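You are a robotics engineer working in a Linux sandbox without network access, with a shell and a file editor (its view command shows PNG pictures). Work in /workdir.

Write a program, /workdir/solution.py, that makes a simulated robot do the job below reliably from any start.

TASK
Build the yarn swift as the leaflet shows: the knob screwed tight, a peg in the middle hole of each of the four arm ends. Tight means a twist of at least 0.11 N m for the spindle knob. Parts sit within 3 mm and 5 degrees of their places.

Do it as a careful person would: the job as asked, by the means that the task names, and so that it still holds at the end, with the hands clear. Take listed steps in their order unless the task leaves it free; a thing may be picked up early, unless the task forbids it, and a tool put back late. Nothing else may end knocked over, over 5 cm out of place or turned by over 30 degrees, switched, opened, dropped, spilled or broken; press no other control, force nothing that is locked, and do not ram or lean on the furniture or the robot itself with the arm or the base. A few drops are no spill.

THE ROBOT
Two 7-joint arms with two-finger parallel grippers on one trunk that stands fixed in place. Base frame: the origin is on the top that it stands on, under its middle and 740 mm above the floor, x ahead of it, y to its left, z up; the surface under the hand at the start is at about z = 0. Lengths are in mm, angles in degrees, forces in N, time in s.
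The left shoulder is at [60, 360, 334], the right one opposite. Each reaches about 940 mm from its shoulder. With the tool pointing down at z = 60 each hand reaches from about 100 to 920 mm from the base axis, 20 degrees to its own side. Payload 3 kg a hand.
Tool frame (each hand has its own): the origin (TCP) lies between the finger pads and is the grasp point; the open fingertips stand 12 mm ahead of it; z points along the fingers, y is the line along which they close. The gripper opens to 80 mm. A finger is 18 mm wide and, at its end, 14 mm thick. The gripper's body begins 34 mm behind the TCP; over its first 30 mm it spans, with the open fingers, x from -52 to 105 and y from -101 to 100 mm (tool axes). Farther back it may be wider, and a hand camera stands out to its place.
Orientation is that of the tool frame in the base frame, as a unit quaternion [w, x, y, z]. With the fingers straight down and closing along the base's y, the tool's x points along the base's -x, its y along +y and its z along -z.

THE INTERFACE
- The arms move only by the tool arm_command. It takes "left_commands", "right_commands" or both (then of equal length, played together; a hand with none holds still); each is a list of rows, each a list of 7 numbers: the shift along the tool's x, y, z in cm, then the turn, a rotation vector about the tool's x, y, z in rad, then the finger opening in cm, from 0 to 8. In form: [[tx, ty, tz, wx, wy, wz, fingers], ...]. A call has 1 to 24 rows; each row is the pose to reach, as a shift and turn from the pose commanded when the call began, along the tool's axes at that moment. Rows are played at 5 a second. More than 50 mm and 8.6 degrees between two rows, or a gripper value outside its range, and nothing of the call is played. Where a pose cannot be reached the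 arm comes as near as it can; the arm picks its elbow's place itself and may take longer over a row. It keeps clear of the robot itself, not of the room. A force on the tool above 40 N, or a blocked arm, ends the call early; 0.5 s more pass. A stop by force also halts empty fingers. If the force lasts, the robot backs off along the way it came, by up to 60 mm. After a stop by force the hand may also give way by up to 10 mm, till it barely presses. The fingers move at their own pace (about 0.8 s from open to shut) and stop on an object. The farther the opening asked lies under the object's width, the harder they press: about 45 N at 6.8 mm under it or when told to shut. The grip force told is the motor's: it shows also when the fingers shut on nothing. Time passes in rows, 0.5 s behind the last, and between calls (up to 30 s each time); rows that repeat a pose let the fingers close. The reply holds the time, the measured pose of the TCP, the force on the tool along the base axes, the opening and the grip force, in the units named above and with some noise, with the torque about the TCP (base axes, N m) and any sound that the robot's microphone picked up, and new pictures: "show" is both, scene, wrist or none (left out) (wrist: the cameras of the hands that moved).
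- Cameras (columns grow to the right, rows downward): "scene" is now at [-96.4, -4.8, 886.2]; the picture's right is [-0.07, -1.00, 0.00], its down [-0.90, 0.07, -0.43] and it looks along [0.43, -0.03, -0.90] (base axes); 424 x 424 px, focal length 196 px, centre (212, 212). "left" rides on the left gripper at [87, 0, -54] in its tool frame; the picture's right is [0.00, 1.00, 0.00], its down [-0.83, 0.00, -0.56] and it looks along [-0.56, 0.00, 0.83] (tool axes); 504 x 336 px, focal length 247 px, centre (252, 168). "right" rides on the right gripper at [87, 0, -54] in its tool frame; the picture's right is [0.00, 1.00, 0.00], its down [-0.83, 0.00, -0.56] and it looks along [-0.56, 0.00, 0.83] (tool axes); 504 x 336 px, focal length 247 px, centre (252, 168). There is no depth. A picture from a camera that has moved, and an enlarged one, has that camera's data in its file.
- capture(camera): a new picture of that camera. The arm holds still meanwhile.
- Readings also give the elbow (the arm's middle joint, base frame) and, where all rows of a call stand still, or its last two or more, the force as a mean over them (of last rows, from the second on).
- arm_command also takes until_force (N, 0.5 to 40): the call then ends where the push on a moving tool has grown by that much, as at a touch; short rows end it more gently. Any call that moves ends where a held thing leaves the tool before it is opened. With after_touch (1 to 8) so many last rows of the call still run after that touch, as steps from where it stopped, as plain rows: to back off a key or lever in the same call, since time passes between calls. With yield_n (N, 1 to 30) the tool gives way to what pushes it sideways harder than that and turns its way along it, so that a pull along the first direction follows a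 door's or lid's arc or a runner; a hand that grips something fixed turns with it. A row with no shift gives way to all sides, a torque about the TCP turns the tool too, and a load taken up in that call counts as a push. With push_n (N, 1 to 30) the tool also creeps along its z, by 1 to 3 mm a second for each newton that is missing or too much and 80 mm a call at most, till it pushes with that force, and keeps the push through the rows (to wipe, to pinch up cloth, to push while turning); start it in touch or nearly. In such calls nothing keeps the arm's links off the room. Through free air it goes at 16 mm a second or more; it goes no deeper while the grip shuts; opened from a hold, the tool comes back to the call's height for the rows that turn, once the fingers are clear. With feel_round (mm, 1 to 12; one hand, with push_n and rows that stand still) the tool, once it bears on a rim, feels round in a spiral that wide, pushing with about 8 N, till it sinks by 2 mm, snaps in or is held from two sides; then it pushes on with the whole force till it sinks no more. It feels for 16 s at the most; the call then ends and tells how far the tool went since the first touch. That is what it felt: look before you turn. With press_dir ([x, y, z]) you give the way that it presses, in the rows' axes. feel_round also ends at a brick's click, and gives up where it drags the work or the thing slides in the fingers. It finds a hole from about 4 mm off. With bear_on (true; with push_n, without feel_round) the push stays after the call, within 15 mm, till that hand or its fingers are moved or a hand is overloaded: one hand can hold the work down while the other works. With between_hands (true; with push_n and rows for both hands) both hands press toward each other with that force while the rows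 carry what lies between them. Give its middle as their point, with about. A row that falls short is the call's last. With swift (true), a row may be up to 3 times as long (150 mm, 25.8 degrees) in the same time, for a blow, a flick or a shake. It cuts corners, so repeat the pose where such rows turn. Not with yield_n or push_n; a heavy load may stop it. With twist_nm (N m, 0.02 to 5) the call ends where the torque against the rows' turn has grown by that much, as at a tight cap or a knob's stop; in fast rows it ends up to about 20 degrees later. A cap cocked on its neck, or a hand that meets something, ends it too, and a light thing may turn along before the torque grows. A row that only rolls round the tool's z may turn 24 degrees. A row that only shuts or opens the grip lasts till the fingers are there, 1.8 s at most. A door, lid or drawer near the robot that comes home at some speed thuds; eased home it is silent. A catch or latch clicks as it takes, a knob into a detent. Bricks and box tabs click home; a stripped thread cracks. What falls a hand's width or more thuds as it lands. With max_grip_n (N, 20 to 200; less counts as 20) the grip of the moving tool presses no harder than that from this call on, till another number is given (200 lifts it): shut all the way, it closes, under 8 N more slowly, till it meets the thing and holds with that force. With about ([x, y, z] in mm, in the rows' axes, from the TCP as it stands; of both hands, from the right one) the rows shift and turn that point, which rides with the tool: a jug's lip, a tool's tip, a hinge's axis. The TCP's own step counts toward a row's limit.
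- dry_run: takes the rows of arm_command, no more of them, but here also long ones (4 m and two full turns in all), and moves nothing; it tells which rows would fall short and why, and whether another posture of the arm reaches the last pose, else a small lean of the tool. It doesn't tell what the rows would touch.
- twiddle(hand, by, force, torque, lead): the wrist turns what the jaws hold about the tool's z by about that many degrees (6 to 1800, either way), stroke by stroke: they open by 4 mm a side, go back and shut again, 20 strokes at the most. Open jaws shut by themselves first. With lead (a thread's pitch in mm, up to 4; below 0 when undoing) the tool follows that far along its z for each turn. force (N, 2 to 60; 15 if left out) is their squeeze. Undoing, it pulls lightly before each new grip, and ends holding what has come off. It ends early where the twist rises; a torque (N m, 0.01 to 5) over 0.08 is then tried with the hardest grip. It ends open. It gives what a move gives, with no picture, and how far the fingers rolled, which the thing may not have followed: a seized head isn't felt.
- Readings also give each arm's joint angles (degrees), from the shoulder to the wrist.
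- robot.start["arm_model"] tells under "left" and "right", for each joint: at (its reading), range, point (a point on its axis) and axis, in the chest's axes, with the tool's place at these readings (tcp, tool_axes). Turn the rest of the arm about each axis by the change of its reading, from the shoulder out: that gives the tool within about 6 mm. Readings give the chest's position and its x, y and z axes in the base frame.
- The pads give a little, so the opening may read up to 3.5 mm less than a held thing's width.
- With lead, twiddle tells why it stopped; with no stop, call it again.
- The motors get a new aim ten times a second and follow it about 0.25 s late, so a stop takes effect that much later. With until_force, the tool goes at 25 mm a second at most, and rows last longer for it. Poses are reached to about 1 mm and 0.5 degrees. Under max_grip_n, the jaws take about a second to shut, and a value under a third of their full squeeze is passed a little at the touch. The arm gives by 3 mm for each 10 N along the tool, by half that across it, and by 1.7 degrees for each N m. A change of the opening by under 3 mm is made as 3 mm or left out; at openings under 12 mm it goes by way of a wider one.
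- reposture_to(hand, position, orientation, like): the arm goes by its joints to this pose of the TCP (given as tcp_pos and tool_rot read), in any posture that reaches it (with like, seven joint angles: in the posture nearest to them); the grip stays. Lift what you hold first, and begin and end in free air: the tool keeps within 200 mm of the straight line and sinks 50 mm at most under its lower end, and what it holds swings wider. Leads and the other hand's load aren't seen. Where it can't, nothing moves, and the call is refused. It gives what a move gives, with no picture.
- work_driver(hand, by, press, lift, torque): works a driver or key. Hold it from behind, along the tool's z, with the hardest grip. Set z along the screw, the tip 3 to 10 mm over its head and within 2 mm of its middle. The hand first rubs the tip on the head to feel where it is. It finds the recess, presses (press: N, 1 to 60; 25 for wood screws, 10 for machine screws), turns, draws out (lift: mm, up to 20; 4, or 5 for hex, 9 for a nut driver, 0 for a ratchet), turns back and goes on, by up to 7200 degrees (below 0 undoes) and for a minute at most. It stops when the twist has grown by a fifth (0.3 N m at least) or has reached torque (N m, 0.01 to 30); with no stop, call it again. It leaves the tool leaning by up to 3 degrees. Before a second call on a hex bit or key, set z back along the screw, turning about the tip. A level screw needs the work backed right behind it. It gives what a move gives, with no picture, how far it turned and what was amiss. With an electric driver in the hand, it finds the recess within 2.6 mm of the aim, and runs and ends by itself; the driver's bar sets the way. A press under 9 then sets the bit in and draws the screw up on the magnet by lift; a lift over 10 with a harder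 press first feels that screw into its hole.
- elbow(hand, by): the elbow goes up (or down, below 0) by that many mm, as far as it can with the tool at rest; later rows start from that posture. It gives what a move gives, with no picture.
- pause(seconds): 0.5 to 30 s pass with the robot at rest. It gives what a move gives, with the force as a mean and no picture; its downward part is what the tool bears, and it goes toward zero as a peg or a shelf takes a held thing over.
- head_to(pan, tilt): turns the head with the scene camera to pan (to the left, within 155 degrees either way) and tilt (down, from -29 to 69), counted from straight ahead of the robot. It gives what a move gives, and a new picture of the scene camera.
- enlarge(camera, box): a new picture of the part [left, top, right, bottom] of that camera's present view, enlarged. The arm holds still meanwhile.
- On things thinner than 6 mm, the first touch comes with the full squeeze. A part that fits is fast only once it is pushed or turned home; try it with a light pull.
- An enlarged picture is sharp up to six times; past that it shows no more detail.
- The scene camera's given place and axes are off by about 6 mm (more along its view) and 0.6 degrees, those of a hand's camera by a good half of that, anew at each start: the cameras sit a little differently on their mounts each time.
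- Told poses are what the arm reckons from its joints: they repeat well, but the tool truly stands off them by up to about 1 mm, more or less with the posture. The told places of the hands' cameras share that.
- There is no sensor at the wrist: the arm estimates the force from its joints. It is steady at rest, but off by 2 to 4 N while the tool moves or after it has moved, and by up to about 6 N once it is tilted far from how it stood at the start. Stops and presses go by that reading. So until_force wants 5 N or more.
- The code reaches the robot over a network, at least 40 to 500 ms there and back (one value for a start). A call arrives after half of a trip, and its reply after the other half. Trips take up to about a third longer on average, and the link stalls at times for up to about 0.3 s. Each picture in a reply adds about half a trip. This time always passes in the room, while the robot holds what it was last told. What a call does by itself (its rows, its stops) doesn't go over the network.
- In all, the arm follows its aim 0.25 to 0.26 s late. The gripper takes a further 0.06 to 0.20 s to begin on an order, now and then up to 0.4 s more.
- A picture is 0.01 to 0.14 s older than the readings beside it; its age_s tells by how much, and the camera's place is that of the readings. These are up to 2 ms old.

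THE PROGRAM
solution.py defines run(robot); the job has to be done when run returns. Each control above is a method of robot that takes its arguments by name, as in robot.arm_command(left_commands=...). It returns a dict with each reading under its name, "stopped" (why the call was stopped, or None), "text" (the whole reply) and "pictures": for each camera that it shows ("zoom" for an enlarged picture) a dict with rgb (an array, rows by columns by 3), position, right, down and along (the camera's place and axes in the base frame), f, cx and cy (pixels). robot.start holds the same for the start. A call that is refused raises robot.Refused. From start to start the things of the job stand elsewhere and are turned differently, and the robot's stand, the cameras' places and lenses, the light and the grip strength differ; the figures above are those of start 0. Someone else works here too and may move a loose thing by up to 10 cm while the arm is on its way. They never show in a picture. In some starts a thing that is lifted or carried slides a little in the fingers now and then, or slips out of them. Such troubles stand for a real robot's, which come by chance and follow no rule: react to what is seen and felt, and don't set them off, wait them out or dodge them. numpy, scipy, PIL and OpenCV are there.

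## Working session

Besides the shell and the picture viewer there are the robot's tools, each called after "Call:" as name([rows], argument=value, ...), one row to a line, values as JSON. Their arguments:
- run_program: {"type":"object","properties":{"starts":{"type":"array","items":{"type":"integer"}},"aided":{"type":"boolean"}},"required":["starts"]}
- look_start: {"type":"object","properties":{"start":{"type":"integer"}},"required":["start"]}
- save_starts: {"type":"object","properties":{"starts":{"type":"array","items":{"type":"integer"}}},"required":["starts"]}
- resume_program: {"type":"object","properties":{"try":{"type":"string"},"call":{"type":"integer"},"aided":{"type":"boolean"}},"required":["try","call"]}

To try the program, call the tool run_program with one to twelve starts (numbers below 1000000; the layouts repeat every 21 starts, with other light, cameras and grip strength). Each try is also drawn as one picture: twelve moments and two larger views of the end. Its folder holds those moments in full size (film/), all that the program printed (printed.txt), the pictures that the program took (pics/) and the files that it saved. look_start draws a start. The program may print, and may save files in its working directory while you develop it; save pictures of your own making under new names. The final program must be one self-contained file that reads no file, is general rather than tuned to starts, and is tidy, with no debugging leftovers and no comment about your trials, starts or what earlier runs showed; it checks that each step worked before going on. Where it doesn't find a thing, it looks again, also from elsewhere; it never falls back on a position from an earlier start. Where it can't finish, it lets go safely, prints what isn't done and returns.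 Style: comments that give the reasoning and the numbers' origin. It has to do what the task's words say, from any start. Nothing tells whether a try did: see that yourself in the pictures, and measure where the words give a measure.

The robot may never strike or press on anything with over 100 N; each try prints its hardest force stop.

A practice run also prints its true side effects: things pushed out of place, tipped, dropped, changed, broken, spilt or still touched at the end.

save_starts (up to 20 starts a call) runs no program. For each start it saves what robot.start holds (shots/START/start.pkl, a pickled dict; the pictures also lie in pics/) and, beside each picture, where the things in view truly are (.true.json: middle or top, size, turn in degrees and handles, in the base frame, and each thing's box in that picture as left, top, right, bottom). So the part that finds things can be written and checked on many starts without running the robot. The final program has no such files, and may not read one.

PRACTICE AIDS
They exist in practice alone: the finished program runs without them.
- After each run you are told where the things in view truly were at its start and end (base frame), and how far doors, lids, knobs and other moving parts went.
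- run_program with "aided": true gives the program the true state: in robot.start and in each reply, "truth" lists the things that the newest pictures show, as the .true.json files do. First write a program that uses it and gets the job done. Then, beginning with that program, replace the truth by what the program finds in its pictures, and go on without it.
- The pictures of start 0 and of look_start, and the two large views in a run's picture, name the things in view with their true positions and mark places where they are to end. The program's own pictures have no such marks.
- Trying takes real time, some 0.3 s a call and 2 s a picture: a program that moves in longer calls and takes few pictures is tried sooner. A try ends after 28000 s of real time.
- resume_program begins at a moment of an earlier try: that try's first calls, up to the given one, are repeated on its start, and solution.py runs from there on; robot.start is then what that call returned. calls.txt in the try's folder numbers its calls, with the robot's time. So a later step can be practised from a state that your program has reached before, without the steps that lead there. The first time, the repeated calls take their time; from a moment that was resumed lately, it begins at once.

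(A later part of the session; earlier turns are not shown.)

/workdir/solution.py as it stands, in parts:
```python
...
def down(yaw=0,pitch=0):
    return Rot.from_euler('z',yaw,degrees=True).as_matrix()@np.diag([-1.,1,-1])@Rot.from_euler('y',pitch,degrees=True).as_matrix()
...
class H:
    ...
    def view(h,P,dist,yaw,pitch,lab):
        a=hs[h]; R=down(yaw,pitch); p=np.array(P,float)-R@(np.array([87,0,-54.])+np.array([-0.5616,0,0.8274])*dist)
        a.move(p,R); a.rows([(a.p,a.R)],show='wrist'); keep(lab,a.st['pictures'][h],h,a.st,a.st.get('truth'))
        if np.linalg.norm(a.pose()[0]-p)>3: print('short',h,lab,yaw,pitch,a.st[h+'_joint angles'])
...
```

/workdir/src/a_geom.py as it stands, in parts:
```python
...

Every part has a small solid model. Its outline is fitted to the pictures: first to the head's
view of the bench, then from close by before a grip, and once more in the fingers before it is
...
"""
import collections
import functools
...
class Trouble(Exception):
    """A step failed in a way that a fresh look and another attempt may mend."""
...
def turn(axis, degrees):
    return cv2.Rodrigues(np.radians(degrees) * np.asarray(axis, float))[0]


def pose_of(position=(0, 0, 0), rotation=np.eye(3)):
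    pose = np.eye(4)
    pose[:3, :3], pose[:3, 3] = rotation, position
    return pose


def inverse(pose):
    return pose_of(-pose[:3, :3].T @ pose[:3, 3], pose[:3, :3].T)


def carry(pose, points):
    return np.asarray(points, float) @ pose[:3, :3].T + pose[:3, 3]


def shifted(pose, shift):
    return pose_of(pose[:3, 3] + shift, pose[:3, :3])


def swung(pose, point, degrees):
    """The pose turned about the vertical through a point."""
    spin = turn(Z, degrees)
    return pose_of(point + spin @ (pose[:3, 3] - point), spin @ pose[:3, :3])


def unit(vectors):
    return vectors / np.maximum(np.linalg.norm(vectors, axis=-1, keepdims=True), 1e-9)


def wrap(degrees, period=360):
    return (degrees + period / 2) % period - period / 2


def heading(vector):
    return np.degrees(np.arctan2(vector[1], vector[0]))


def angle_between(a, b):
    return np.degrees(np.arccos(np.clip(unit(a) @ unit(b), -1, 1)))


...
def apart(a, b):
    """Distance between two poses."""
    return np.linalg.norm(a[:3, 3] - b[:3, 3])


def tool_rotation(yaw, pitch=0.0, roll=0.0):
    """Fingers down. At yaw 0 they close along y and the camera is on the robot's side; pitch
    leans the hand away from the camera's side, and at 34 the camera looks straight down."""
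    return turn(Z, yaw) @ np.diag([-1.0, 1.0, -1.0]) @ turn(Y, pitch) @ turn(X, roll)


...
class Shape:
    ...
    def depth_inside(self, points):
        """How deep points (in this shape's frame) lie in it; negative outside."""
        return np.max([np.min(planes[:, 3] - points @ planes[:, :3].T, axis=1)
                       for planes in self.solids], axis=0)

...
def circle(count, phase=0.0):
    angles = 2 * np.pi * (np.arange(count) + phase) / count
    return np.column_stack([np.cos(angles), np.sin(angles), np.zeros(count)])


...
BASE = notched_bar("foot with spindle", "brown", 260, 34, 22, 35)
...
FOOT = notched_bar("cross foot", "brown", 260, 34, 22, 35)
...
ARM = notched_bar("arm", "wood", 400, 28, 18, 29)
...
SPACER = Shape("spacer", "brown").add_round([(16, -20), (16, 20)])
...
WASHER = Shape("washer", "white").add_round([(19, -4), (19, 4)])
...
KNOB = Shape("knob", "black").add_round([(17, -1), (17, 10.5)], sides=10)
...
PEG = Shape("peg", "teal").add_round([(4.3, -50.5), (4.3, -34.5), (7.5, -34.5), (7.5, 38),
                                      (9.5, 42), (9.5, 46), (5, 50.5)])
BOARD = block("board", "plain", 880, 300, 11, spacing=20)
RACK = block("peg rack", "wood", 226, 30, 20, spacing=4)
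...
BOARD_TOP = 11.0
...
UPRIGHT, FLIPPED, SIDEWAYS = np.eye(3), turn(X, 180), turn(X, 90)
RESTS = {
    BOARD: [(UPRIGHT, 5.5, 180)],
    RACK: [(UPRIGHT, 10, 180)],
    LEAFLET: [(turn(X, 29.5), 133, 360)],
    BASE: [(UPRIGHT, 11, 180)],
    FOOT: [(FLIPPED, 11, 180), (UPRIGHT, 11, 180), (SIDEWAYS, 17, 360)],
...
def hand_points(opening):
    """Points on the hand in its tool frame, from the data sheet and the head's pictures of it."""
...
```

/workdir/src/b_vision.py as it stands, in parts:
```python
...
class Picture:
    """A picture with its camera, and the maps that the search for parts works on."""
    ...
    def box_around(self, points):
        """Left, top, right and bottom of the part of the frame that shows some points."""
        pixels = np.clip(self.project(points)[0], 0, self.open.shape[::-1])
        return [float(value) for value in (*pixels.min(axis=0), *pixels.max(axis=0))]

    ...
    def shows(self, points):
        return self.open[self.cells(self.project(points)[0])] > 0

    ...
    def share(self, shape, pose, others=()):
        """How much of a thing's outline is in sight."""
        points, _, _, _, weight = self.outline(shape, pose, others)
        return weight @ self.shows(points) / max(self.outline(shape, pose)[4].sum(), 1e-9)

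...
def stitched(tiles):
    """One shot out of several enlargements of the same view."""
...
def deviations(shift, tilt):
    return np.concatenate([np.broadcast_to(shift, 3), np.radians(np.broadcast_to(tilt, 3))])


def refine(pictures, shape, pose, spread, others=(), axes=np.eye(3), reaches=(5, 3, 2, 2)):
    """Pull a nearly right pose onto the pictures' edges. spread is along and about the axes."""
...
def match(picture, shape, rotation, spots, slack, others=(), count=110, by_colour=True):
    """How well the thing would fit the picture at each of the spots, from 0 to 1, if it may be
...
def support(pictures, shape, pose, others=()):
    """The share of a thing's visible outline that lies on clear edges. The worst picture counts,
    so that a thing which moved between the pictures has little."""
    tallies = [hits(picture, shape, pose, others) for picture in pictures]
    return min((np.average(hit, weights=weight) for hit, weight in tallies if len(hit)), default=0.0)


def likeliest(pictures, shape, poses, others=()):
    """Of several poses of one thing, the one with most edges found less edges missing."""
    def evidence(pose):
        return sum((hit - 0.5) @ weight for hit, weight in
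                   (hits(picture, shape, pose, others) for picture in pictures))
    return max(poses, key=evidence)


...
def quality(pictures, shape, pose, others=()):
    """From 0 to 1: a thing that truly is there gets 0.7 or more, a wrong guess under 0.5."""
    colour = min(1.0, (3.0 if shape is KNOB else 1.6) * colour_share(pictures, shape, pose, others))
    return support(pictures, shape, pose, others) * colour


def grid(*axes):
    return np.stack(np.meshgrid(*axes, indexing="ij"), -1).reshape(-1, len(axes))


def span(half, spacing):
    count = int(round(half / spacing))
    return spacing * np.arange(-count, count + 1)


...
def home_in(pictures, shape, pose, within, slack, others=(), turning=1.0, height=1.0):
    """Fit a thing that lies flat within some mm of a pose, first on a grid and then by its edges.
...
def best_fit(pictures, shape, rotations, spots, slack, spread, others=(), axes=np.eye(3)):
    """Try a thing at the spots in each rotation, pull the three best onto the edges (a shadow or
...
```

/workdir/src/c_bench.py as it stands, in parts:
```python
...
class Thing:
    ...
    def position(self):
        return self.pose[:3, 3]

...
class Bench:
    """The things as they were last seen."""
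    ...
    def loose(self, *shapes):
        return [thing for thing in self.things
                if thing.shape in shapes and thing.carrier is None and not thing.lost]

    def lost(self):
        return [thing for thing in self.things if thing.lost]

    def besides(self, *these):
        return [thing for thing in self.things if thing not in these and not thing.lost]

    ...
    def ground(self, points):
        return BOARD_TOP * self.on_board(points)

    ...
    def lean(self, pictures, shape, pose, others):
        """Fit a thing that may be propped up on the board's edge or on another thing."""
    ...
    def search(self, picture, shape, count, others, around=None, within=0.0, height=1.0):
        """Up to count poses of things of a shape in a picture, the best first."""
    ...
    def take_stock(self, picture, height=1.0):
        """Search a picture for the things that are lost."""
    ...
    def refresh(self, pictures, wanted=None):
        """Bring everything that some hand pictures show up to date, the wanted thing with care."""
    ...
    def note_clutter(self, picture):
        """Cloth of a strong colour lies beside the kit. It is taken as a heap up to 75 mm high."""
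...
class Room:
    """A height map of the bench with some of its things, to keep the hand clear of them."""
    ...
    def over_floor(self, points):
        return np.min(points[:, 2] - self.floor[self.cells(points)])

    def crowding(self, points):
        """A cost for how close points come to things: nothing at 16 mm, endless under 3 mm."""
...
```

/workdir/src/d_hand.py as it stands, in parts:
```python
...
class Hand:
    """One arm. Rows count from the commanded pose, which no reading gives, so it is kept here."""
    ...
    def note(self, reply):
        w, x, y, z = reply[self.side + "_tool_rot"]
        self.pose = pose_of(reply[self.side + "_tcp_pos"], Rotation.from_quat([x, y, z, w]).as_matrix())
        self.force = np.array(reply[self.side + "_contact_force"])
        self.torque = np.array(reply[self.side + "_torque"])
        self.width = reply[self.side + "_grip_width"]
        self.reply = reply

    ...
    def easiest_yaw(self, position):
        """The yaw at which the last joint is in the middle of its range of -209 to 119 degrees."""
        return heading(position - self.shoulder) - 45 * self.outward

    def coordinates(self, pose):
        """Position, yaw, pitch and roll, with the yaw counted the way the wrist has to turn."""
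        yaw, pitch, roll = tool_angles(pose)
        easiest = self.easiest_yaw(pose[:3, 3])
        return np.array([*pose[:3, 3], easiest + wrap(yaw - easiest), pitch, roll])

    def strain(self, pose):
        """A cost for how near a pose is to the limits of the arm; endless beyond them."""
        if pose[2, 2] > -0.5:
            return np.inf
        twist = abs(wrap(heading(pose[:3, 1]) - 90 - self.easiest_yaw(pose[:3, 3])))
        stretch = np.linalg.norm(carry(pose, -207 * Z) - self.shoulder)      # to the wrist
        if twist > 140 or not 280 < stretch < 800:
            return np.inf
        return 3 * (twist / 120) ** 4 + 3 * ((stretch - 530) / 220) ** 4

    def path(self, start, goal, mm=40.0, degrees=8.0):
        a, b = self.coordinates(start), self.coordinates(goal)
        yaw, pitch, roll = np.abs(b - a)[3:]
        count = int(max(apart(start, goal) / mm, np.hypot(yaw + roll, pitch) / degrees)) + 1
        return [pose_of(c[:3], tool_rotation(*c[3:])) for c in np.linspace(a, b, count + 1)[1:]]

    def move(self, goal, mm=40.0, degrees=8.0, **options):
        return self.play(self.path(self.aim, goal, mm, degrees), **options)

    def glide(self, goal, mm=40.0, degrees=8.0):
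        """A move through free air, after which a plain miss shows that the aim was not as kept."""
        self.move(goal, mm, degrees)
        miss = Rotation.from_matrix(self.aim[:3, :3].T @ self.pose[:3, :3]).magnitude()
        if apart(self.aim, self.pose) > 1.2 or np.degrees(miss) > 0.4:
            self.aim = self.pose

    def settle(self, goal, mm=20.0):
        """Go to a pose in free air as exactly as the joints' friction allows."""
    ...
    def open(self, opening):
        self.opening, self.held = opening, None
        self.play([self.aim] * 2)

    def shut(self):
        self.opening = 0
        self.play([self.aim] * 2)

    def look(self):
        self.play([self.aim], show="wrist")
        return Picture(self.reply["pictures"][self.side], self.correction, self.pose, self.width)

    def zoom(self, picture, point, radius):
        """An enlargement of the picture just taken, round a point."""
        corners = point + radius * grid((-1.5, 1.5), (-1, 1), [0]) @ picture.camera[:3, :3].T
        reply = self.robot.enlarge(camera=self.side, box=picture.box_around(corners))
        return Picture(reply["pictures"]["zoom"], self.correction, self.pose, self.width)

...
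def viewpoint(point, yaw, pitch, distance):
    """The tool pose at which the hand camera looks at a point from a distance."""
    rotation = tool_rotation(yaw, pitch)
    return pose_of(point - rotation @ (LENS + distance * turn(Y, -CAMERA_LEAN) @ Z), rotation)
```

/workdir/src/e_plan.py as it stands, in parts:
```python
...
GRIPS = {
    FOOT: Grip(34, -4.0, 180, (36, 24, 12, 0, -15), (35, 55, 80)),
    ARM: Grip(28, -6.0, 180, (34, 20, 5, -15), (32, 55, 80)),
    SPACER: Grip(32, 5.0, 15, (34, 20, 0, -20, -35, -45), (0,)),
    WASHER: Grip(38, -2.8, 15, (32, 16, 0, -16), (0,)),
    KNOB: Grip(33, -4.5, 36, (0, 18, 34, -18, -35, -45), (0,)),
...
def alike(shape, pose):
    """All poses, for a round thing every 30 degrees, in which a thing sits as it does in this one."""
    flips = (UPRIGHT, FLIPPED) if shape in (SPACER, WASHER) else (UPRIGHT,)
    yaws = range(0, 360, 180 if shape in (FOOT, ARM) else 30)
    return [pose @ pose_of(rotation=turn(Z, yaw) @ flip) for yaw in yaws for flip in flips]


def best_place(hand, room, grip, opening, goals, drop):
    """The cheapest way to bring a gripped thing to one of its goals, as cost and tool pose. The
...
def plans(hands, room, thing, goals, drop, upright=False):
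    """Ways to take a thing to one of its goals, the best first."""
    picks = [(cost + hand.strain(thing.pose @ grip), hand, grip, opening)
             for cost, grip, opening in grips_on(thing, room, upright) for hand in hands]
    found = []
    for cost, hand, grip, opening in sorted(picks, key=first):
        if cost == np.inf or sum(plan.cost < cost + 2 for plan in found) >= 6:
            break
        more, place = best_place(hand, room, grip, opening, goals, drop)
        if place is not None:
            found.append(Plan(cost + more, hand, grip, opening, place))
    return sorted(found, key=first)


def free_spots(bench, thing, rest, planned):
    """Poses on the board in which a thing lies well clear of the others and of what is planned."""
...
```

```bash
cd /workdir && python3 - <<'E'
p='src/d_hand.py'; s=open(p).read()
s=s.replace("not 280 < stretch < 800","not 240 < stretch < 800")
s=s.replace('''    def path(self, start''','''    def forearm(self, pose):
        """Points on the wrist and the forearm, some 70 mm thick each way, with the tool at a pose.
        The wrist's joint is 207 mm behind the TCP and 88 mm off its axis, toward the elbow."""
        axis, behind = pose[:3, 2], carry(pose, -207 * Z)
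        toward = unit(self.shoulder + 320 * Z - behind)
        level = (self.shoulder - behind) * [1, 1, 0]
        wrist = behind + 88 * unit(level - axis * (level @ axis))
        ball = 70 * unit(grid(*[(-1, -0.4, 0.4, 1)] * 3))
        return np.vstack([wrist + along * toward + ball for along in (0, 60, 120)])

    def path(self, start''')
open(p,'w').write(s)
p='src/e_plan.py'; s=open(p).read()
s=s.replace('''    picks = [(cost + hand.strain(thing.pose @ grip), hand, grip, opening)
             for cost, grip, opening in grips_on(thing, room, upright) for hand in hands]
''','''    picks = [(cost + hand.strain(tool) + room.crowding(hand.forearm(tool)), hand, grip, opening)
             for cost, grip, opening in grips_on(thing, room, upright)
             for hand, tool in itertools.product(hands, [thing.pose @ grip])]
''')
open(p,'w').write(s)
E
cat > src/f_work.py <<'E'


# ---------------------------------------------------------------------------------------------
# Looking, fetching and putting down
# ---------------------------------------------------------------------------------------------

class NoWay(Trouble):
    """No grip takes a thing from where it lies to where it is wanted."""


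class Worker:
    """The two hands at the bench. One works at a time while the other waits at its side."""

    def __init__(self, robot):
        self.robot, self.bench = robot, Bench()
        self.hands = [Hand(robot, "right"), Hand(robot, "left")]
        self.head_correction = np.eye(4)

    def room(self, *without):
        return Room(self.bench, [thing for thing in self.bench.things if thing not in without])

    def travel(self, hand, goal, opening=None):
        """Straight up as far as the way needs, across, and straight down."""
        room = self.room(hand.held)
        points = hand.points() if opening is None else np.vstack([hand.points(), hand_points(opening)])
        way = [hand.aim] + hand.path(hand.aim, goal, 15, 4)
        lifts = [headroom(room, np.vstack([carry(pose, points), hand.forearm(pose)])) for pose in way]
        level = max(pose[2, 3] + lift for pose, lift in zip(way, lifts)) if max(lifts) > 0 else 0
        mm, degrees = (40, 8) if hand.held is None else (28, 6)
        if level > hand.aim[2, 3]:
            hand.glide(shifted(hand.aim, Z * (level - hand.aim[2, 3])), mm / 2)
        if opening is not None:
            hand.opening = opening
        hand.glide(shifted(goal, Z * max(0, level - goal[2, 3])), mm, degrees)
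        if level > goal[2, 3]:
            hand.glide(goal, mm / 2)

    def park(self, hand):
        """Out at its own side, an arm is clear of the other one and of the head's view."""
        if not hand.parked:
            self.travel(hand, pose_of((480, 400 * hand.outward, 300), tool_rotation(-45 * hand.outward)), 80)
            hand.glide(pose_of((420, 620 * hand.outward, 330), tool_rotation(0)))
            hand.parked = True

    def use(self, hand):
        for other in self.hands:
            if other is not hand:
                self.park(other)
        return hand

    def hand_for(self, point):
        """The hand that is at work if the point is near the middle, else the one on that side."""
        return max(self.hands, key=lambda hand: hand.outward * point[1] + 80 * (not hand.parked))

    def look_at(self, hand, point, yaw, pitch, distance):
        pose = viewpoint(point, yaw, pitch, distance)
        lift = headroom(self.room(), carry(pose, hand_points(80)))
        self.travel(hand, shifted(pose, Z * max(0, lift)), 80)
        return hand.look()

    def views(self, hand, point, pitches, distance, yaws=range(0, 360, 30)):
        """Pictures of a point at several pitches, from the side where the hand has most ease."""
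        room = self.room()

        def cost(yaw):
            poses = [viewpoint(point, yaw, pitch, distance) for pitch in pitches]
            return sum(min(hand.strain(pose), 99) + max(0, headroom(room, carry(pose, hand_points(80)))) / 10
                       for pose in poses)

        yaw = min(yaws, key=cost)
        return [self.look_at(hand, point, yaw, pitch, distance) for pitch in pitches]

    def survey(self):
        """Look the bench over from the head, in three enlargements."""
        bench = self.bench
        for hand in self.hands:
            self.park(hand)
        whole = Picture(self.robot.head_to(pan=0, tilt=57)["pictures"]["scene"])
        boxes = [whole.box_around(grid((230, 730), (y - 235, y + 235), [0])) for y in (-410, 0, 410)]
        tiles = [self.robot.enlarge(camera="scene", box=box)["pictures"]["zoom"] for box in boxes]
        picture = Picture(stitched(tiles), self.head_correction)
        if bench.board is None:
            boards = bench.search(picture, BOARD, 1, (), height=4)
            if not boards:
                raise Trouble("the board is not to be seen")
            bench.board = boards[0]
        bench.note_clutter(picture)
        bench.take_stock(picture, height=4)
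        return picture

    def calibrate(self, overview):
        """Find how each hand camera truly sits, by views of the spindle's foot from all round,
        and then move the head's findings to agree with the hands'."""
        bench, base = self.bench, self.bench.base
        rough = base.position
        for hand in self.hands:
            self.use(hand)
            pictures, poses, guess = [], [], base.pose
            for yaw, pitch, distance in ((0, 34, 230), (0, 0, 270), (90, 0, 270), (90, 34, 320),
                                         (180, 34, 230), (180, 0, 270), (90, 20, 230)):
                pictures.append(self.look_at(hand, guess[:3, 3], -hand.outward * yaw, pitch, distance))
                pose = home_in(pictures[-1:], BASE, guess, 12 if poses else 30, 2.5, height=5)
                poses.append(refine(pictures[-1:], BASE, pose, deviations(10, 3)))
                guess = poses[0]
            hand.correction, pose = calibrate(pictures, BASE, poses)
            if support(pictures, BASE, pose) < FOUND:
                base.lost = True
                raise Trouble("the views of the spindle's foot do not agree")
            if hand is self.hands[0]:
                error = (pose[:3, 3] - rough) * [1, 1, 0]
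                self.head_correction[:3, 3] += overview.told[:3, :3].T @ error
                bench.board = shifted(bench.board, error)
                bench.clutter += error
                for thing in bench.besides():
                    thing.put(shifted(thing.pose, error))
            base.put(pose_of([*pose[:2, 3], BOARD_TOP + 11], turn(Z, heading(pose[:3, 0]))))
            bench.refresh(pictures[3:4])

    def find_lost(self):
        """First the head looks for what is lost, then the hands look where the head cannot."""
        def missing():
            return [thing for thing in self.bench.lost() if thing.shape not in FIXTURES]

        if missing():
            self.survey()
        for spot in grid((-100, -330, -560, 100, 330, 560), (590, 360), [0])[:, [1, 0, 2]]:
            if not missing():
                return
            hand = self.use(self.hand_for(spot))
            for picture in self.views(hand, spot, (34, 0), 330):
                self.bench.refresh([picture])

    def examine(self, thing):
        """Two close views of a loose thing, one from above and one aslant, which shows a lean."""
        hand = self.use(self.hand_for(thing.position))
        if thing.shape in (FOOT, ARM):      # across the picture's width, a bar is seen whole
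            yaws = heading(thing.pose[:3, 0]) + np.array([-90, 90, -60, 60, -120, 120])
            pictures = self.views(hand, thing.position, (5, 34), 270, yaws)
        else:
            pictures = self.views(hand, thing.position, (0, 34), 200)
        self.bench.refresh(pictures, thing)
        if thing.lost:
            raise Trouble(f"the {thing.shape.name} is not where it was")

    def confirm(self, hand, thing, tolerance):
        """Look again on the way down: someone may have moved the thing."""
        picture, others = hand.look(), self.bench.besides(thing)
        pose = refine([picture], thing.shape, thing.pose, deviations((3, 3, 0.7), (0.5, 0.5, 3)), others,
                      reaches=(10, 6, 4, 3))
        if quality([picture], thing.shape, pose, others) < 0.5 or apart(pose, thing.pose) > tolerance:
            thing.lost = True
            raise Trouble(f"the {thing.shape.name} has moved")
        thing.put(pose)

    def plan(self, thing, goals, drop=1.0, upright=False):
        for plan in plans(self.hands, self.room(thing), thing, goals, drop, upright)[:12]:
            pick = thing.pose @ plan.grip
            over, onto = (shifted(pose, Z * (200 - pose[2, 3])) for pose in (pick, plan.place))
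            if plan.hand.reaches([over, pick, over, onto, plan.place]):
                return plan
        raise NoWay(f"there is no way to take the {thing.shape.name} as it lies")

    def grasp(self, thing, plan):
        hand = self.use(plan.hand)
        self.travel(hand, shifted(thing.pose @ plan.grip, 45 * Z), plan.opening)
        self.confirm(hand, thing, 4)
        tool = thing.pose @ plan.grip
        hand.settle(shifted(tool, 40 * Z))
        if not hand.move(tool, until_force=8) and hand.pose[2, 3] > tool[2, 3] + 2.5:
            raise Trouble(f"the fingers met something on their way to the {thing.shape.name}")
        self.confirm(hand, thing, 2.5)
        hand.shut()
        # The pads give, so the opening may read 3.5 mm under the width.
        if not -4.5 < hand.width - GRIPS[thing.shape].width < 2:
            raise Trouble(f"the fingers did not shut on the {thing.shape.name}")
        hand.held = thing
        thing.put(thing.pose, hand)
        return hand

    def fit_in_hand(self, hand, picture):
        """How the thing sits in the fingers now. It can slide along the pads and turn between them."""
        thing, axes = hand.held, hand.pose[:3, :3]
        shape, pose = thing
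        spread = deviations((3, 0.7, 3), (1, 5, 1))
        fit = refine([picture], shape, pose, spread, axes=axes, reaches=(8, 5, 3, 3))
        if quality([picture], shape, fit) < 0.8:
            spots = pose[:3, 3] + grid(span(14, 2), [0], span(14, 2)) @ axes.T
            rotations = [turn(axes[:, 1], angle) @ pose[:3, :3] for angle in span(24, 3)]
            slid = best_fit([picture], shape, rotations, spots, 1.2, spread, axes=axes)
            fit = likeliest([picture], shape, [fit, slid])
        if quality([picture], shape, fit) < 0.45:
            raise Trouble(f"the {shape.name} cannot be made out in the fingers")
        thing.put(fit, hand)

    def release(self, hand, opening):
        thing = hand.held
        thing.put(thing.pose)
        hand.open(opening)

    def spots_for(self, thing, planned):
        """Goals for putting a thing down, by the ways that it can lie, the present one first for
        a bar. A peg cannot stand on its tenon."""
        rests = RESTS[thing.shape][thing.shape is PEG:]
        if thing.shape in (FOOT, ARM):
            rests = sorted(rests, key=lambda rest: angle_between(rest[0][2], thing.pose[2, :3]))
        for rest in rests:
            yield [pose for spot in free_spots(self.bench, thing, rest, planned)
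                   for pose in alike(thing.shape, spot)]

    def put_down(self, hand, planned):
        """Lay what the hand holds on a free part of the board."""
        thing, opening = hand.held, GRIPS[hand.held.shape].width + 12
        for goals in self.spots_for(thing, planned):
            _, tool = best_place(hand, self.room(thing), inverse(thing.local), opening, goals, 3)
            if tool is not None:
                self.travel(hand, shifted(tool, 20 * Z))
                hand.move(shifted(tool, -3 * Z), mm=3, until_force=6)
                self.release(hand, opening)
                return
        raise NoWay(f"there is no room to put the {thing.shape.name} down")

    def put_aside(self, thing, planned):
        self.examine(thing)
        for goals in self.spots_for(thing, planned):
            with contextlib.suppress(NoWay):
                plan = self.plan(thing, goals, 3)
                break
        else:
            raise NoWay(f"there is no way to put the {thing.shape.name} aside")
        hand = self.grasp(thing, plan)
        self.travel(hand, shifted(hand.aim, 40 * Z))
        self.fit_in_hand(hand, hand.look())
        self.put_down(hand, planned)


def headroom(room, points):
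    """By how much points have to rise to travel safely: 20 mm from things, 30 mm over the ground."""
    return max(room.lift(points, 20), 30 - room.over_floor(points))
E
cat > src/g_job.py <<'E'


# ---------------------------------------------------------------------------------------------
# The swift
# ---------------------------------------------------------------------------------------------

SPINDLE_TIP = 100 * Z      # in the frame of the foot that carries it
THREAD_PITCH = 1.25        # M8
THREAD_TURNS = 6.3         # from where the knob first rests on the thread to its seat


class Seat(Thing):
    """Where a part belongs, and how far above that it first meets the spindle or its hole."""

    def __init__(self, shape, carrier, position, rotation, entry):
        super().__init__(shape)
        self.local, self.carrier, self.lost = pose_of(position, rotation), carrier, False
        self.entry, self.part = entry, None


class Builder(Worker):
    def __init__(self, robot):
        super().__init__(robot)
        base = self.bench.base

        def on_spindle(shape, height, rotation=UPRIGHT):
            return Seat(shape, base, height * Z, rotation, SPINDLE_TIP[2] - height - shape.skin[:, 2].min())

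        # Heights of the parts' middles: feet 22 mm thick, spacer 40, washers 8, arms 18, knob 21.
        self.wheel = on_spindle(ARM, 68, turn(Z, 45))      # the arms turn freely, as one
        upper_arm = Seat(ARM, self.wheel, (0, 0, 0), turn(Z, 90) @ FLIPPED, self.wheel.entry)
        self.stack = [on_spindle(FOOT, 0, turn(Z, 90) @ FLIPPED), on_spindle(SPACER, 31),
                      on_spindle(WASHER, 55), self.wheel, upper_arm, on_spindle(WASHER, 81)]
        self.knob = on_spindle(KNOB, 96.5)
        self.holes = [Seat(PEG, self.wheel, 155 * out + 43.5 * Z, UPRIGHT, 16) for out in circle(4)]
        self.seats = self.stack + [self.knob] + self.holes
        self.tight = False

    def planned(self, thing):
        """The bars that will be on the spindle by the time a thing is needed."""
        bars = (FOOT,) if thing.shape in (FOOT, SPACER, ARM) else (FOOT, ARM)
        return [seat for seat in self.stack if seat.shape in bars]

    def begin(self):
        overview = self.survey()
        if self.bench.base.lost:
            raise Trouble("the foot with the spindle is not to be seen")
        self.calibrate(overview)

    def locate_swift(self, picture):
        """The foot is light and shifts a little with each part, and the arms turn at a touch."""
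        bench, base = self.bench, self.bench.base
        others = bench.besides(base)
        spread = deviations((3, 3, 0.2), (0, 0, 2))
        pose = refine([picture], BASE, base.pose, spread, others, reaches=(8, 5, 3, 2))
        if quality([picture], BASE, pose, others) < FOUND:
            pose = home_in([picture], BASE, base.pose, 110, 5, others, height=0.2)
            if quality([picture], BASE, pose, others) < FOUND:
                raise Trouble("the swift is not where it was")
        base.put(pose)
        arms = [seat.part for seat in self.stack if seat.shape is ARM and seat.part]
        if arms:
            def likeness(angle):
                return sum(match(picture, ARM, turn(Z, angle) @ arm.pose[:3, :3], arm.position[None], 2.0,
                                 by_colour=False)[0] for arm in arms) - abs(angle) / 900

            spin = max(span(90, 1.0), key=likeness)
            self.wheel.put(swung(self.wheel.pose, base.position, spin), base)
            arm = max(arms, key=lambda arm: picture.share(*arm, bench.besides(arm)))
            fit = refine([picture], *arm, deviations(0.5, (1, 1, 3)), bench.besides(arm))
            spin = wrap(heading(fit[:3, 0]) - heading(arm.pose[:3, 0]))
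            self.wheel.put(swung(self.wheel.pose, base.position, spin), base)

    def choose(self, seat):
        """The loose part for a seat: the right way up, and the nearest, which is most in the way."""
        self.find_lost()
        parts = self.bench.loose(seat.shape)
        if not parts:
            raise Trouble(f"no {seat.shape.name} is to be found")
        return min(parts, key=lambda part: apart(part.pose, self.bench.base.pose)
                   - 1000 * (seat.shape is ARM) * part.pose[2, 2] * seat.pose[2, 2])

    def clear_way(self, seat, part):
        """Put aside what lies where a bar is to go, or could not be gripped once it is there."""
        for thing in self.bench.loose(ARM, SPACER, WASHER, KNOB, PEG):
            if thing is part or apart(thing.pose, seat.pose) > 400:
                continue
            points = carry(inverse(seat.pose) @ thing.pose, thing.shape.skin[:, :3])
            later = Room(self.bench, self.bench.besides(thing, part) + [seat])
            barred = any(grips_on(thing, self.room(thing, part))) and not any(grips_on(thing, later))
            if seat.shape.depth_inside(points).max() > -8 or barred:
                self.put_aside(thing, self.planned(thing))

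    def fetch(self, seat):
        """Get the part for a seat into a hand, with a grip that also suits putting it on."""
        part = self.choose(seat)
        if seat.shape in (FOOT, ARM):
            self.clear_way(seat, part)
        self.examine(part)
        try:
            plan = self.plan(part, alike(*seat), self.drop(seat), upright=seat is self.knob)
        except NoWay:
            # Moved to a free place, it can be taken afresh. If it is hemmed in, its neighbour goes.
            if not any(grips_on(part, self.room(part))):
                part = min((thing for thing in self.bench.loose(*GRIPS) if thing is not part),
                           key=lambda thing: -part.shape.depth_inside(
                               carry(inverse(part.pose) @ thing.pose, thing.shape.skin[:, :3])).max())
            self.put_aside(part, self.planned(part))
            raise
        return self.grasp(part, plan), plan

    @staticmethod
    def drop(seat):
        """How far a part may slide down by itself when it is let go."""
        return 1 if seat.shape in (KNOB, PEG) else 10

    def take_aim(self, hand, seat, plan):
        """Hold the part beside the spindle or the hole and see both in one picture, so that the
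        camera's errors cancel. Returns the tool pose that has the part on its seat."""
        part, bench = hand.held, self.bench
        if seat.shape in (FOOT, ARM):
            aside = 42 * plan.place[:3, 1]
        else:
            aside = -(14 if seat.shape is PEG else 38) * unit(plan.place[:3, 0] * [1, 1, 0])
        self.travel(hand, shifted(plan.place, aside + Z * (seat.entry + 14)))
        picture = hand.look()
        self.fit_in_hand(hand, picture)
        if seat.shape is PEG:
            arms = [other.part for other in self.stack if other.shape is ARM]
            host = max(arms, key=lambda arm: abs(arm.pose[:3, 0] @ (seat.position - arm.position)))
            mouth = seat.position - 34.5 * Z
            pose = home_in([picture], *host, 8, 1.2, bench.besides(host), turning=0.7)
        else:
            self.locate_swift(picture)
            host, mouth = bench.base, carry(bench.base.pose, SPINDLE_TIP)
            pose = host.pose
        close = hand.zoom(picture, mouth, 22)
        pose = refine([close], host.shape, pose, deviations((1.5, 1.5, 0.1), 0), bench.besides(host),
                      reaches=(14, 8, 5, 4))
        goal = shifted(seat.pose, (carry(pose @ inverse(host.pose), mouth) - mouth) * [1, 1, 0])
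        tools = [pose @ inverse(part.local) for pose in alike(seat.shape, goal)]
        return min(tools, key=lambda tool: np.linalg.norm(tool[:3, :3] - plan.place[:3, :3]))

    def insert(self, hand, tool, entry, end):
        """Lower the part in steps of 3 mm, which the arm's give limits to 10 N, until it is end mm
        from the tool pose. Where it catches, it is lifted and tried a little to one side."""
        hand.settle(shifted(tool, Z * (entry + 4)))
        middle = offset = np.zeros(3)
        caught_at, tries = np.inf, 0
        while True:
            height = hand.pose[2, 3] - tool[2, 3]
            if height < end + 0.8:
                return
            hand.move(shifted(tool, offset + Z * max(height - 3, end - 0.5)), mm=1.6)
            sunk = hand.pose[2, 3] - tool[2, 3]
            if sunk < height - 1.2:
                continue
            if sunk < end + 2.5:
                return
            if sunk < caught_at - 2.5:
                middle, caught_at, tries = offset, sunk, 0
            tries += 1
            if tries > (36 if sunk > entry - 3 else 12):
                raise Trouble(f"the {hand.held.shape.name} does not go on")
            # A sunflower spiral covers the plane evenly, with about 0.9 mm between its points.
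            offset = middle + 0.5 * np.sqrt(tries) * turn(Z, 137.5 * tries) @ X
            hand.move(shifted(hand.aim, Z * (sunk + 2 - hand.aim[2, 3] + tool[2, 3])))
            hand.move(shifted(tool, offset + Z * (sunk + 2)))

    def sits(self, seat, picture):
        """Whether a picture shows a part on its seat, within 2.5 mm and 4 degrees."""
        others = self.bench.besides(seat.part)
        pose = refine([picture], *seat, deviations((0.7, 0.7, 3), 2), others, reaches=(6, 4, 3, 2))
        return (quality([picture], seat.shape, pose, others) > 0.5 and apart(pose, seat.pose) < 2.5
                and angle_between(pose[:3, 2], seat.pose[:3, 2]) < 4)

    def inspect(self, hand, seat):
        """Look at a part that has been put on, aslant so that its height shows."""
        picture, = self.views(hand, seat.position, (0,), 230)
        self.locate_swift(picture)
        if not self.sits(seat, picture):
            part, seat.part = seat.part, None
            part.put(part.pose)
            part.lost = True
            raise Trouble(f"the {seat.shape.name} does not sit in its place")

    def mount(self, seat):
        if seat.part is not None:
            return self.inspect(self.use(self.hand_for(seat.position)), seat)
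        hand, plan = self.fetch(seat)
        part = hand.held
        tool = self.take_aim(hand, seat, plan)
        short = self.room(part).lift(carry(tool, hand_points(plan.opening)), 3)
        self.insert(hand, tool, seat.entry, np.clip(short, 0, self.drop(seat)))
        self.release(hand, plan.opening)
        seat.part = part
        part.put(seat.pose, seat)
        self.inspect(hand, seat)

    def screw_knob(self):
        hand, plan = self.fetch(self.knob)
        part = hand.held
        tool = self.take_aim(hand, self.knob, plan)
        travel = THREAD_PITCH * THREAD_TURNS
        self.insert(hand, tool, self.knob.entry, travel)
        axis = self.bench.base.position
        self.release(hand, 45)
        self.knob.part = part
        part.put(part.pose, self.knob)
        height = hand.pose[2, 3]
        yaw = hand.coordinates(hand.aim)[3]
        turned = 0
        for stroke in range(16):
            start = yaw + 36 * round((hand.easiest_yaw(axis) + 108 - yaw) / 36)
            tool = pose_of([*axis[:2], height - THREAD_PITCH * min(turned / 360, THREAD_TURNS)], tool_rotation(start))
            hand.glide(tool)
            hand.shut()
            hand.move(shifted(tool, -5 * Z), mm=2)
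            end = shifted(swung(hand.aim, axis, -216), -0.6 * THREAD_PITCH * Z)
            free = hand.move(end, degrees=8 if turned < 360 * (THREAD_TURNS - 1.8) else 3, twist_nm=0.2)
            yaw = hand.coordinates(hand.pose)[3]
            turned += start - yaw
            print('stroke', stroke, round(turned), hand.pose[:3, 3], hand.force, hand.torque, hand.reply["stopped"])
            if not free:
                for _ in range(4):
                    hand.note(self.robot.pause(seconds=0.5))
                    print('   ', hand.pose[:3, 3], hand.force, hand.torque, hand.coordinates(hand.pose)[3])
                self.tight = turned > 360 * (THREAD_TURNS - 1.2)
            hand.move(shifted(hand.aim, Z * (hand.pose[2, 3] - hand.aim[2, 3])))
            hand.open(45)
            if self.tight:
                break
        part.put(self.knob.pose, self.knob)

    def next_hole(self):
        """The hole nearest to the rack comes last: a peg there would be in the hand's way."""
        pegs = np.mean([peg.position for peg in self.bench.things if peg.shape is RACK], axis=0)
        return max((hole for hole in self.holes if hole.part is None),
                   key=lambda hole: np.linalg.norm(hole.position - pegs))

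    def recover(self):
        for hand in self.hands:
            if hand.held is not None:
                self.put_down(hand, self.planned(hand.held))
            elif hand.opening == 0:
                hand.open(min(80, round(hand.width) + 12))

    def persist(self, step, *arguments):
        """Try a step up to eight times, with the hands emptied in between."""
        for attempt in range(8):
            try:
                if attempt:
                    self.recover()
                return step(*arguments)
            except Trouble as trouble:
                print(f"Once more: {trouble}.")
        raise Trouble("a step has failed eight times")

    def build(self):
        self.persist(self.begin)
        for seat in self.stack:
            self.persist(self.mount, seat)
        self.persist(self.screw_knob)
        for _ in self.holes:
            self.persist(self.mount, self.next_hole())


def run(robot):
    builder = Builder(robot)
    try:
        builder.build()
    except Trouble as trouble:
        print(f"Stopped: {trouble}.")
    for hand in builder.hands:
        builder.park(hand)
E
sed -i 's/^import collections/import collections\nimport contextlib/' src/a_geom.py
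cat > hook.py <<'E'


# ---- development hook (not part of the final program) ----
import pickle as _pk, time as _tm, traceback as _tb
np.set_printoptions(precision=1, suppress=True, linewidth=200)
_LOG = []; _N = [0]; _OUT = []
def _p(*a):
    _OUT.append(f"[{_N[0]}] " + " ".join(str(x) for x in a))
_print = print
def print(*a):
    _p(*a)
    if str(a[0]).startswith(("Once", "Stop", "Not", "The", "Done")): _print(f"[{_N[0]}]", *a)
def _d(p): return f"{p[:3,3]} yaw {heading(p[:3,0]):.1f} tilt {angle_between(p[:3,2],Z):.1f}"
class _Rec:
    def __init__(s, robot): s._r = robot; s.start = robot.start; s.Refused = robot.Refused; s._keep("start", {}, robot.start)
    def _keep(s, name, k, r):
        r = dict(r); r["pictures"] = {c: {a: b for a, b in p.items() if a != "rgb"} for c, p in (r.get("pictures") or {}).items()}
        _LOG.append((name, k, r))
    def __getattr__(s, name):
        def call(**k):
            r = getattr(s._r, name)(**k); _N[0] += 1; s._keep(name, k, r); return r
        return call
def _wrap(cls, name, after=None, before=None):
    f = getattr(cls, name)
    def g(self, *a, **k):
        b = before(self, *a, **k) if before else None
        r = f(self, *a, **k)
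        if after: after(self, r, b, *a, **k)
        return r
    setattr(cls, name, g)
_wrap(Worker, "survey", lambda s, r, b: _p("survey lost:", [t.shape.name for t in s.bench.lost()]))
_wrap(Worker, "calibrate", lambda s, r, b, *a: _p("cal", [h.correction[:3, 3] for h in s.hands], _d(s.bench.base.pose), "head", s.head_correction[:3, 3], "lost", [t.shape.name for t in s.bench.lost()]))
_wrap(Worker, "examine", lambda s, r, b, t: _p("examine", t.shape.name, _d(t.pose), "moved", t.position - b[:3, 3], "lost", [t.shape.name for t in s.bench.lost()]), lambda s, t: t.pose)
_wrap(Worker, "confirm", lambda s, r, b, h, t, tol: _p("  confirm", t.position - b[:3, 3]), lambda s, h, t, tol: t.pose)
_wrap(Worker, "plan", lambda s, r, b, t, *a, **k: _p(f"  plan {r.hand.side} cost {r.cost:.1f} open {r.opening} pick", r.hand.coordinates(t.pose @ r.grip), "place", r.hand.coordinates(r.place)))
_wrap(Worker, "grasp", lambda s, r, b, t, pl: _p("  grasped", r.width, r.reply[r.side + "_joint angles"]))
def _inhand(s, r, b, h, pic):
    d = inverse(h.held.local) @ b
    _p("  in hand", h.held.local[:3, 3] - b[:3, 3], np.degrees(cv2.Rodrigues(h.held.local[:3, :3] @ b[:3, :3].T)[0].ravel()), f"q {quality([pic], *h.held):.2f}")
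_wrap(Worker, "fit_in_hand", _inhand, lambda s, h, pic: h.held.local)
_wrap(Worker, "put_down", lambda s, r, b, h, pl: _p("  put down", b.shape.name, _d(b.pose)), lambda s, h, pl: h.held)
_wrap(Builder, "locate_swift", lambda s, r, b, pic: _p("  swift", _d(s.bench.base.pose), f"q {quality([pic], *s.bench.base, s.bench.besides(s.bench.base)):.2f} wheel {heading(s.wheel.local[:3,0]):.1f}"))
_wrap(Builder, "take_aim", lambda s, r, b, h, seat, pl: _p("  aim", (r @ h.held.local)[:3, 3] - seat.position))
def _ins(s, r, b, h, tool, entry, end):
    zs = [l[2][h.side + "_tcp_pos"][2] - tool[2, 3] for l in _LOG[b + 1:] if l[0] == "arm_command"]
    ups = [f"{a:.0f}" for a, c in zip(zs[3:], zs[4:]) if c > a + 1]
    _p(f"  inserted entry {entry:.0f} end {end:.1f} at {zs[-1]:.1f} off", (h.pose[:3, 3] - tool[:3, 3])[:2], "caught", ups, h.reply[h.side + "_joint angles"])
_wrap(Builder, "insert", _ins, lambda s, *a: _N[0])
def _sits(s, r, b, seat, pic):
    o = s.bench.besides(seat.part); pose = refine([pic], *seat, deviations((0.7, 0.7, 3), 2), o, reaches=(6, 4, 3, 2))
    _p("  sits", seat.shape.name, r, pose[:3, 3] - seat.position, f"tilt {angle_between(pose[:3,2], seat.pose[:3,2]):.1f} q {quality([pic], seat.shape, pose, o):.2f}")
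_wrap(Builder, "sits", _sits)
_run = run
def run(robot):
    t = _tm.process_time()
    try: _run(_Rec(robot))
    except Exception: _print(_tb.format_exc()[-900:]); _p(_tb.format_exc())
    finally:
        _print(f"calls {_N[0]} cpu {_tm.process_time() - t:.0f}")
        if not globals().get("_REPLAY"):
            _pk.dump(_LOG, open("log.pkl", "wb")); open("trace.txt", "w").write("\n".join(_OUT) + "\n")
E
cat > build.sh <<'E'
#!/bin/bash
cd /workdir
if [ "$1" = final ]; then cat src/*.py > solution.py; else cat src/*.py hook.py > solution.py; fi
python3 -c "import ast;ast.parse(open('solution.py').read())" && wc -l solution.py
E
chmod +x build.sh; ./build.sh; python3 -m pyflakes solution.py 2>&1 | head
```

```text
1785 solution.py
python3.13: No module named pyflakes
```

Call:
run_program(starts=[0])

```text
start 0: the program ran to its end; ended at 1016 s after 675 calls; force stops 0; side effects: none; picture: runs/019_start0/film.png
truly, at the start (base frame, mm): cross foot middle [410.0, -315.0, 22.0], turned 90.0 degrees; swift spacer middle [515.0, -230.0, 31.0], turned 90.0 degrees; swift arm middle [620.0, -256.0, 20.0], turned 90.0 degrees; nylon washer middle [515.0, -310.0, 15.0], turned 90.0 degrees; swift arm middle [620.0, 216.0, 20.0], turned 90.0 degrees; nylon washer middle [407.0, -56.0, 15.0], turned -30.0 degrees; yarn peg middle [415.0, 170.0, 66.0], turned 90.0 degrees; yarn peg middle [415.0, 228.0, 66.0], turned 90.0 degrees; yarn peg middle [415.0, 286.0, 66.0], turned 90.0 degrees; yarn peg middle [415.0, 344.0, 66.0], turned 90.0 degrees; spindle knob middle [515.0, 280.0, 22.0], turned 90.0 degrees; swift foot with spindle middle [515.0, -20.0, 67.0], turned 90.0 degrees; grey project board middle [515.0, -20.0, 16.0], turned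 90.0 degrees; yarn swift leaflet middle [208.0, -31.0, 133.0], turned 80.0 degrees
truly, at the end (base frame, mm): cross foot middle [515.0, -17.0, 22.0], turned -180.0 degrees; swift spacer middle [515.0, -17.0, 53.0], turned 89.0 degrees; swift arm middle [620.0, -299.0, 20.0], turned 90.0 degrees; nylon washer middle [515.0, -17.0, 77.0], turned 91.0 degrees; swift arm middle [620.0, 216.0, 20.0], turned 90.0 degrees; nylon washer middle [510.0, -409.0, 15.0], turned -120.0 degrees; yarn peg middle [415.0, 170.0, 66.0], turned 90.0 degrees; yarn peg middle [415.0, 228.0, 66.0], turned 90.0 degrees; yarn peg middle [415.0, 286.0, 66.0], turned 90.0 degrees; yarn peg middle [415.0, 344.0, 66.0], turned 90.0 degrees; spindle knob middle [515.0, 280.0, 22.0], turned 90.0 degrees; orange t-shirt middle [338.0, 569.0, 31.0], its own corners (two of the hem, then the upper outer ends) [[327.0, 601.0, 9.0], [320.0, 575.0, 1.0], [252.0, 511.0, 1.0], [438.0, 597.0, 2.0]], the middle of its top edge [355.0, 526.0, 2.0], 22% lying open
[22] Once more: the views of the spindle's foot do not agree.
[42] Once more: the views of the spindle's foot do not agree.
[62] Once more: the views of the spindle's foot do not agree.
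[82] Once more: the views of the spindle's foot do not agree.
[102] Once more: the views of the spindle's foot do not agree.
[247] Once more: the swift is not where it was.
[273] Once more: the swift is not where it was.
[389] Once more: the washer does not sit in its place.
[429] Once more: there is no way to take the washer as it lies.
[470] Once more: there is no way to take the washer as it lies.
[513] Once more: there is no way to take the washer as it lies.
[555] Once more: there is no way to take the washer as it lies.
[594] Once more: there is no way to take the washer as it lies.
[633] Once more: there is no way to take the washer as it lies.
[672] Once more: there is no way to take the washer as it lies.
[672] Stopped: a step has failed eight times.
calls 675 cpu 89
```

```bash
cd /workdir && cat runs/019_start0/trace.txt | cut -c1-220 | head -90
```

```text
[8] survey lost: []
[22] Once more: the views of the spindle's foot do not agree.
[28] survey lost: []
[42] Once more: the views of the spindle's foot do not agree.
[48] survey lost: []
[62] Once more: the views of the spindle's foot do not agree.
[68] survey lost: []
[82] Once more: the views of the spindle's foot do not agree.
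[88] survey lost: []
[102] Once more: the views of the spindle's foot do not agree.
[108] survey lost: []
[138] cal [array([-1.1, -2.1, -7.4]), array([-0.3,  3.3,  1.5])] [514.7 -20.   21.9] yaw 90.2 tilt 0.0 head [  2.  -15.4  10. ] lost []
[144] examine washer [407.3 -56.2  15.1] yaw 0.2 tilt 0.9 moved [1.6 0.4 1.7] lost []
[145]   plan right cost 1.1 open 50 pick [407.5 -56.3  27.3 120.5  31.3  -0.7] place [ 510.  -410.    27.3   30.    32.     0. ]
[148]   confirm [-0.   0.1  1.1]
[155]   confirm [ 0.3 -0.1 -0.1]
[156]   grasped 36.7 [47.8, 27.4, -0.1, 132.2, -47.0, 41.5, -30.7]
[160]   in hand [0.1 0.3 0.3] [0.2 0.5 0.1] q 0.83
[165]   put down washer [ 510.2 -409.3   15.6] yaw -90.0 tilt 0.3
[170] examine cross foot [ 409.9 -315.3   22. ] yaw 90.3 tilt 179.9 moved [-2.8 -3.5  4.8] lost []
[171]   plan right cost 8.2 open 46 pick [ 409.5 -235.3   33.1   90.2   36.     0.1] place [435.8 -19.7  32.6 180.2  36.    0.1]
[173]   confirm [ 0.5 -0.1  0.8]
[178]   confirm [0.2 0.3 0.2]
[179]   grasped 33.6 [35.2, 20.9, -5.7, 144.5, -44.4, 43.6, -20.2]
[182]   in hand [ 0.   0.4 -0.1] [-0.1  0.7 -0.1] q 0.94
[182]   swift [515.4 -19.2  21.6] yaw 90.3 tilt 0.1 q 0.70 wheel 45.0
[183]   aim [ 0.  0. -0.]
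[226]   inserted entry 111 end 0.0 at 0.9 off [-0.5  0.8] caught ['85'] [41.5, 27.4, 1.4, 132.5, -107.7, 25.2, -34.1]
[230]   swift [514.9 -19.2  21.7] yaw 90.4 tilt 0.1 q 0.68 wheel 45.0
[230]   sits cross foot True [-0.1  0.6  0.3] tilt 1.0 q 0.73
[234] examine spacer [ 515.5 -230.2   30.7] yaw 0.6 tilt 0.3 moved [-0.6 -1.3  1.6] lost []
[237]   plan right cost 14.3 open 44 pick [ 515.4 -230.1   51.    45.9  -44.9    0.4] place [514.  -18.3  72.7 -14.9 -44.9  -0.3]
[239]   confirm [-0.1  0.  -0.2]
[242]   confirm [0.2 0.1 0.5]
[243]   grasped 30.2 [-13.3, 24.0, 24.7, 139.5, 135.9, 24.8, -172.4]
[247]   in hand [0.1 0.1 0.3] [ 0.3  1.3 -0.4] q 0.73
[247] Once more: the swift is not where it was.
[253]   put down spacer [ 420.1 -119.6   30.9] yaw 59.9 tilt 0.3
[258] examine spacer [ 420.3 -119.6   30.6] yaw 60.1 tilt 0.3 moved [ 0.1  0.  -0.3] lost []
[259]   plan right cost 15.1 open 44 pick [ 420.2 -119.7   51.5  120.4  -45.2    0.4] place [515.2 -18.1  73.4  90.5 -45.3   0. ]
[261]   confirm [-0.  -0.   0.2]
[268]   confirm [ 0.1 -0.2  0.3]
[269]   grasped 31.0 [68.1, 34.3, -47.2, 136.2, 79.7, 72.1, -162.2]
[273]   in hand [-0.1  0.7 -0.1] [-0.4 -0.6  0.4] q 0.97
[273] Once more: the swift is not where it was.
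[278]   put down spacer [ 420.6 -120.6   31.2] yaw 59.8 tilt 0.1
[283] examine spacer [ 420.3 -120.3   30.5] yaw 59.6 tilt 0.2 moved [-0.3  0.3 -0.7] lost []
[284]   plan right cost 12.3 open 44 pick [ 420.3 -120.4   51.3  104.5  -45.1   -0.1] place [514.9 -18.2  73.   45.3 -45.2  -0.1]
[286]   confirm [ 0.3 -0.   0.2]
[293]   confirm [-0.1  0.1  0.5]
[294]   grasped 30.2 [68.8, 30.1, -46.1, 142.3, 92.3, 64.6, -157.9]
[298]   in hand [-0.1 -0.1 -0.1] [-0.1 -0.7  0.2] q 0.90
[298]   swift [514.8 -19.3  21.2] yaw 90.3 tilt 0.2 q 0.78 wheel 45.0
[299]   aim [1.1 1.3 0. ]
[337]   inserted entry 89 end 10.0 at 9.5 off [-0.6  1.5] caught ['74'] [88.4, 37.9, -47.0, 128.2, 141.5, 29.0, -124.6]
[341]   swift [515.1 -17.6  21.3] yaw 90.3 tilt 0.2 q 0.65 wheel 45.0
[341]   sits spacer True [-0.4  0.3  0.9] tilt 0.8 q 0.67
[345] examine washer [ 515.1 -310.3   15.3] yaw -0.2 tilt 0.8 moved [-0.4  0.6  0.5] lost []
[346]   plan right cost 1.9 open 50 pick [ 515.2 -310.5   27.4  119.9   31.2   -0.2] place [515.  -17.8  88.5 120.2  31.9   0.2]
[348]   confirm [0.3 0.1 1. ]
[351]   confirm [ 0.2  0.1 -0.1]
[352]   grasped 36.7 [72.0, 43.4, -49.2, 146.6, 7.9, 3.1, -96.1]
[356]   in hand [0.  1.1 0.5] [-0.4  0.8 -0.2] q 0.84
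[356]   swift [515.  -17.7  21.4] yaw 90.5 tilt 0.2 q 0.76 wheel 45.0
[357]   aim [0.4 0.6 0. ]
[385]   inserted entry 49 end 0.0 at 1.4 off [ 0.5 -0.8] caught ['35', '35'] [98.6, 50.4, -56.3, 117.4, 16.6, 42.3, -83.3]
[389]   swift [515.5 -18.5  21.5] yaw 90.4 tilt 0.2 q 0.70 wheel 45.0
[389]   sits washer False [-0.  -0.2  2.6] tilt 1.0 q 0.92
[389] Once more: the washer does not sit in its place.
[395] survey lost: ['washer']
[407] examine washer [554.6 -52.8  14.9] yaw -0.0 tilt 0.0 moved [ 101.7 -111.7   -0.1] lost []
[413] examine arm [ 619.8 -256.6   20.8] yaw 90.3 tilt 0.3 moved [-1.1 -0.  -0.3] lost ['washer']
[414]   plan right cost 0.2 open 40 pick [ 619.6 -224.6   30.    90.2   33.7    0.2] place [ 619.9 -268.    29.    90.3   34.    -0. ]
[416]   confirm [ 0.6 -0.4  0.9]
[421]   confirm [ 0.1  0.4 -0.3]
[422]   grasped 27.6 [55.2, 47.8, -35.9, 109.9, -6.5, 44.4, -59.1]
[425]   in hand [-0.6  0.2  0.5] [-0.1  0.3 -0.1] q 0.91
[429]   put down arm [ 619.9 -300.4   20.9] yaw 90.2 tilt 0.3
[429] Once more: there is no way to take the washer as it lies.
[436] survey lost: ['washer']
[448] examine washer [554.8 -53.   15.1] yaw -0.0 tilt 0.0 moved [ 101.6 -111.8    0.1] lost []
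[454] examine arm [ 619.4 -300.4   20.9] yaw 90.3 tilt 0.3 moved [-1.5  0.4 -0.4] lost ['washer']
[455]   plan right cost 0.2 open 40 pick [ 619.3 -268.4   30.    90.4   33.8   -0.2] place [ 619.9 -268.    29.    90.2   34.    -0. ]
[457]   confirm [ 0.4 -0.6  0.9]
[462]   confirm [ 0.3  0.6 -0.5]
[463]   grasped 27.6 [36.8, 40.5, -21.1, 112.9, -27.1, 43.6, -48.9]
[466]   in hand [ 0.1 -0.2 -0.3] [ 0.  -0.2 -0.1] q 0.67
[470]   put down arm [ 620.9 -299.3   21.6] yaw 90.4 tilt 0.2
[470] Once more: there is no way to take the washer as it lies.
[477] survey lost: ['washer']
```

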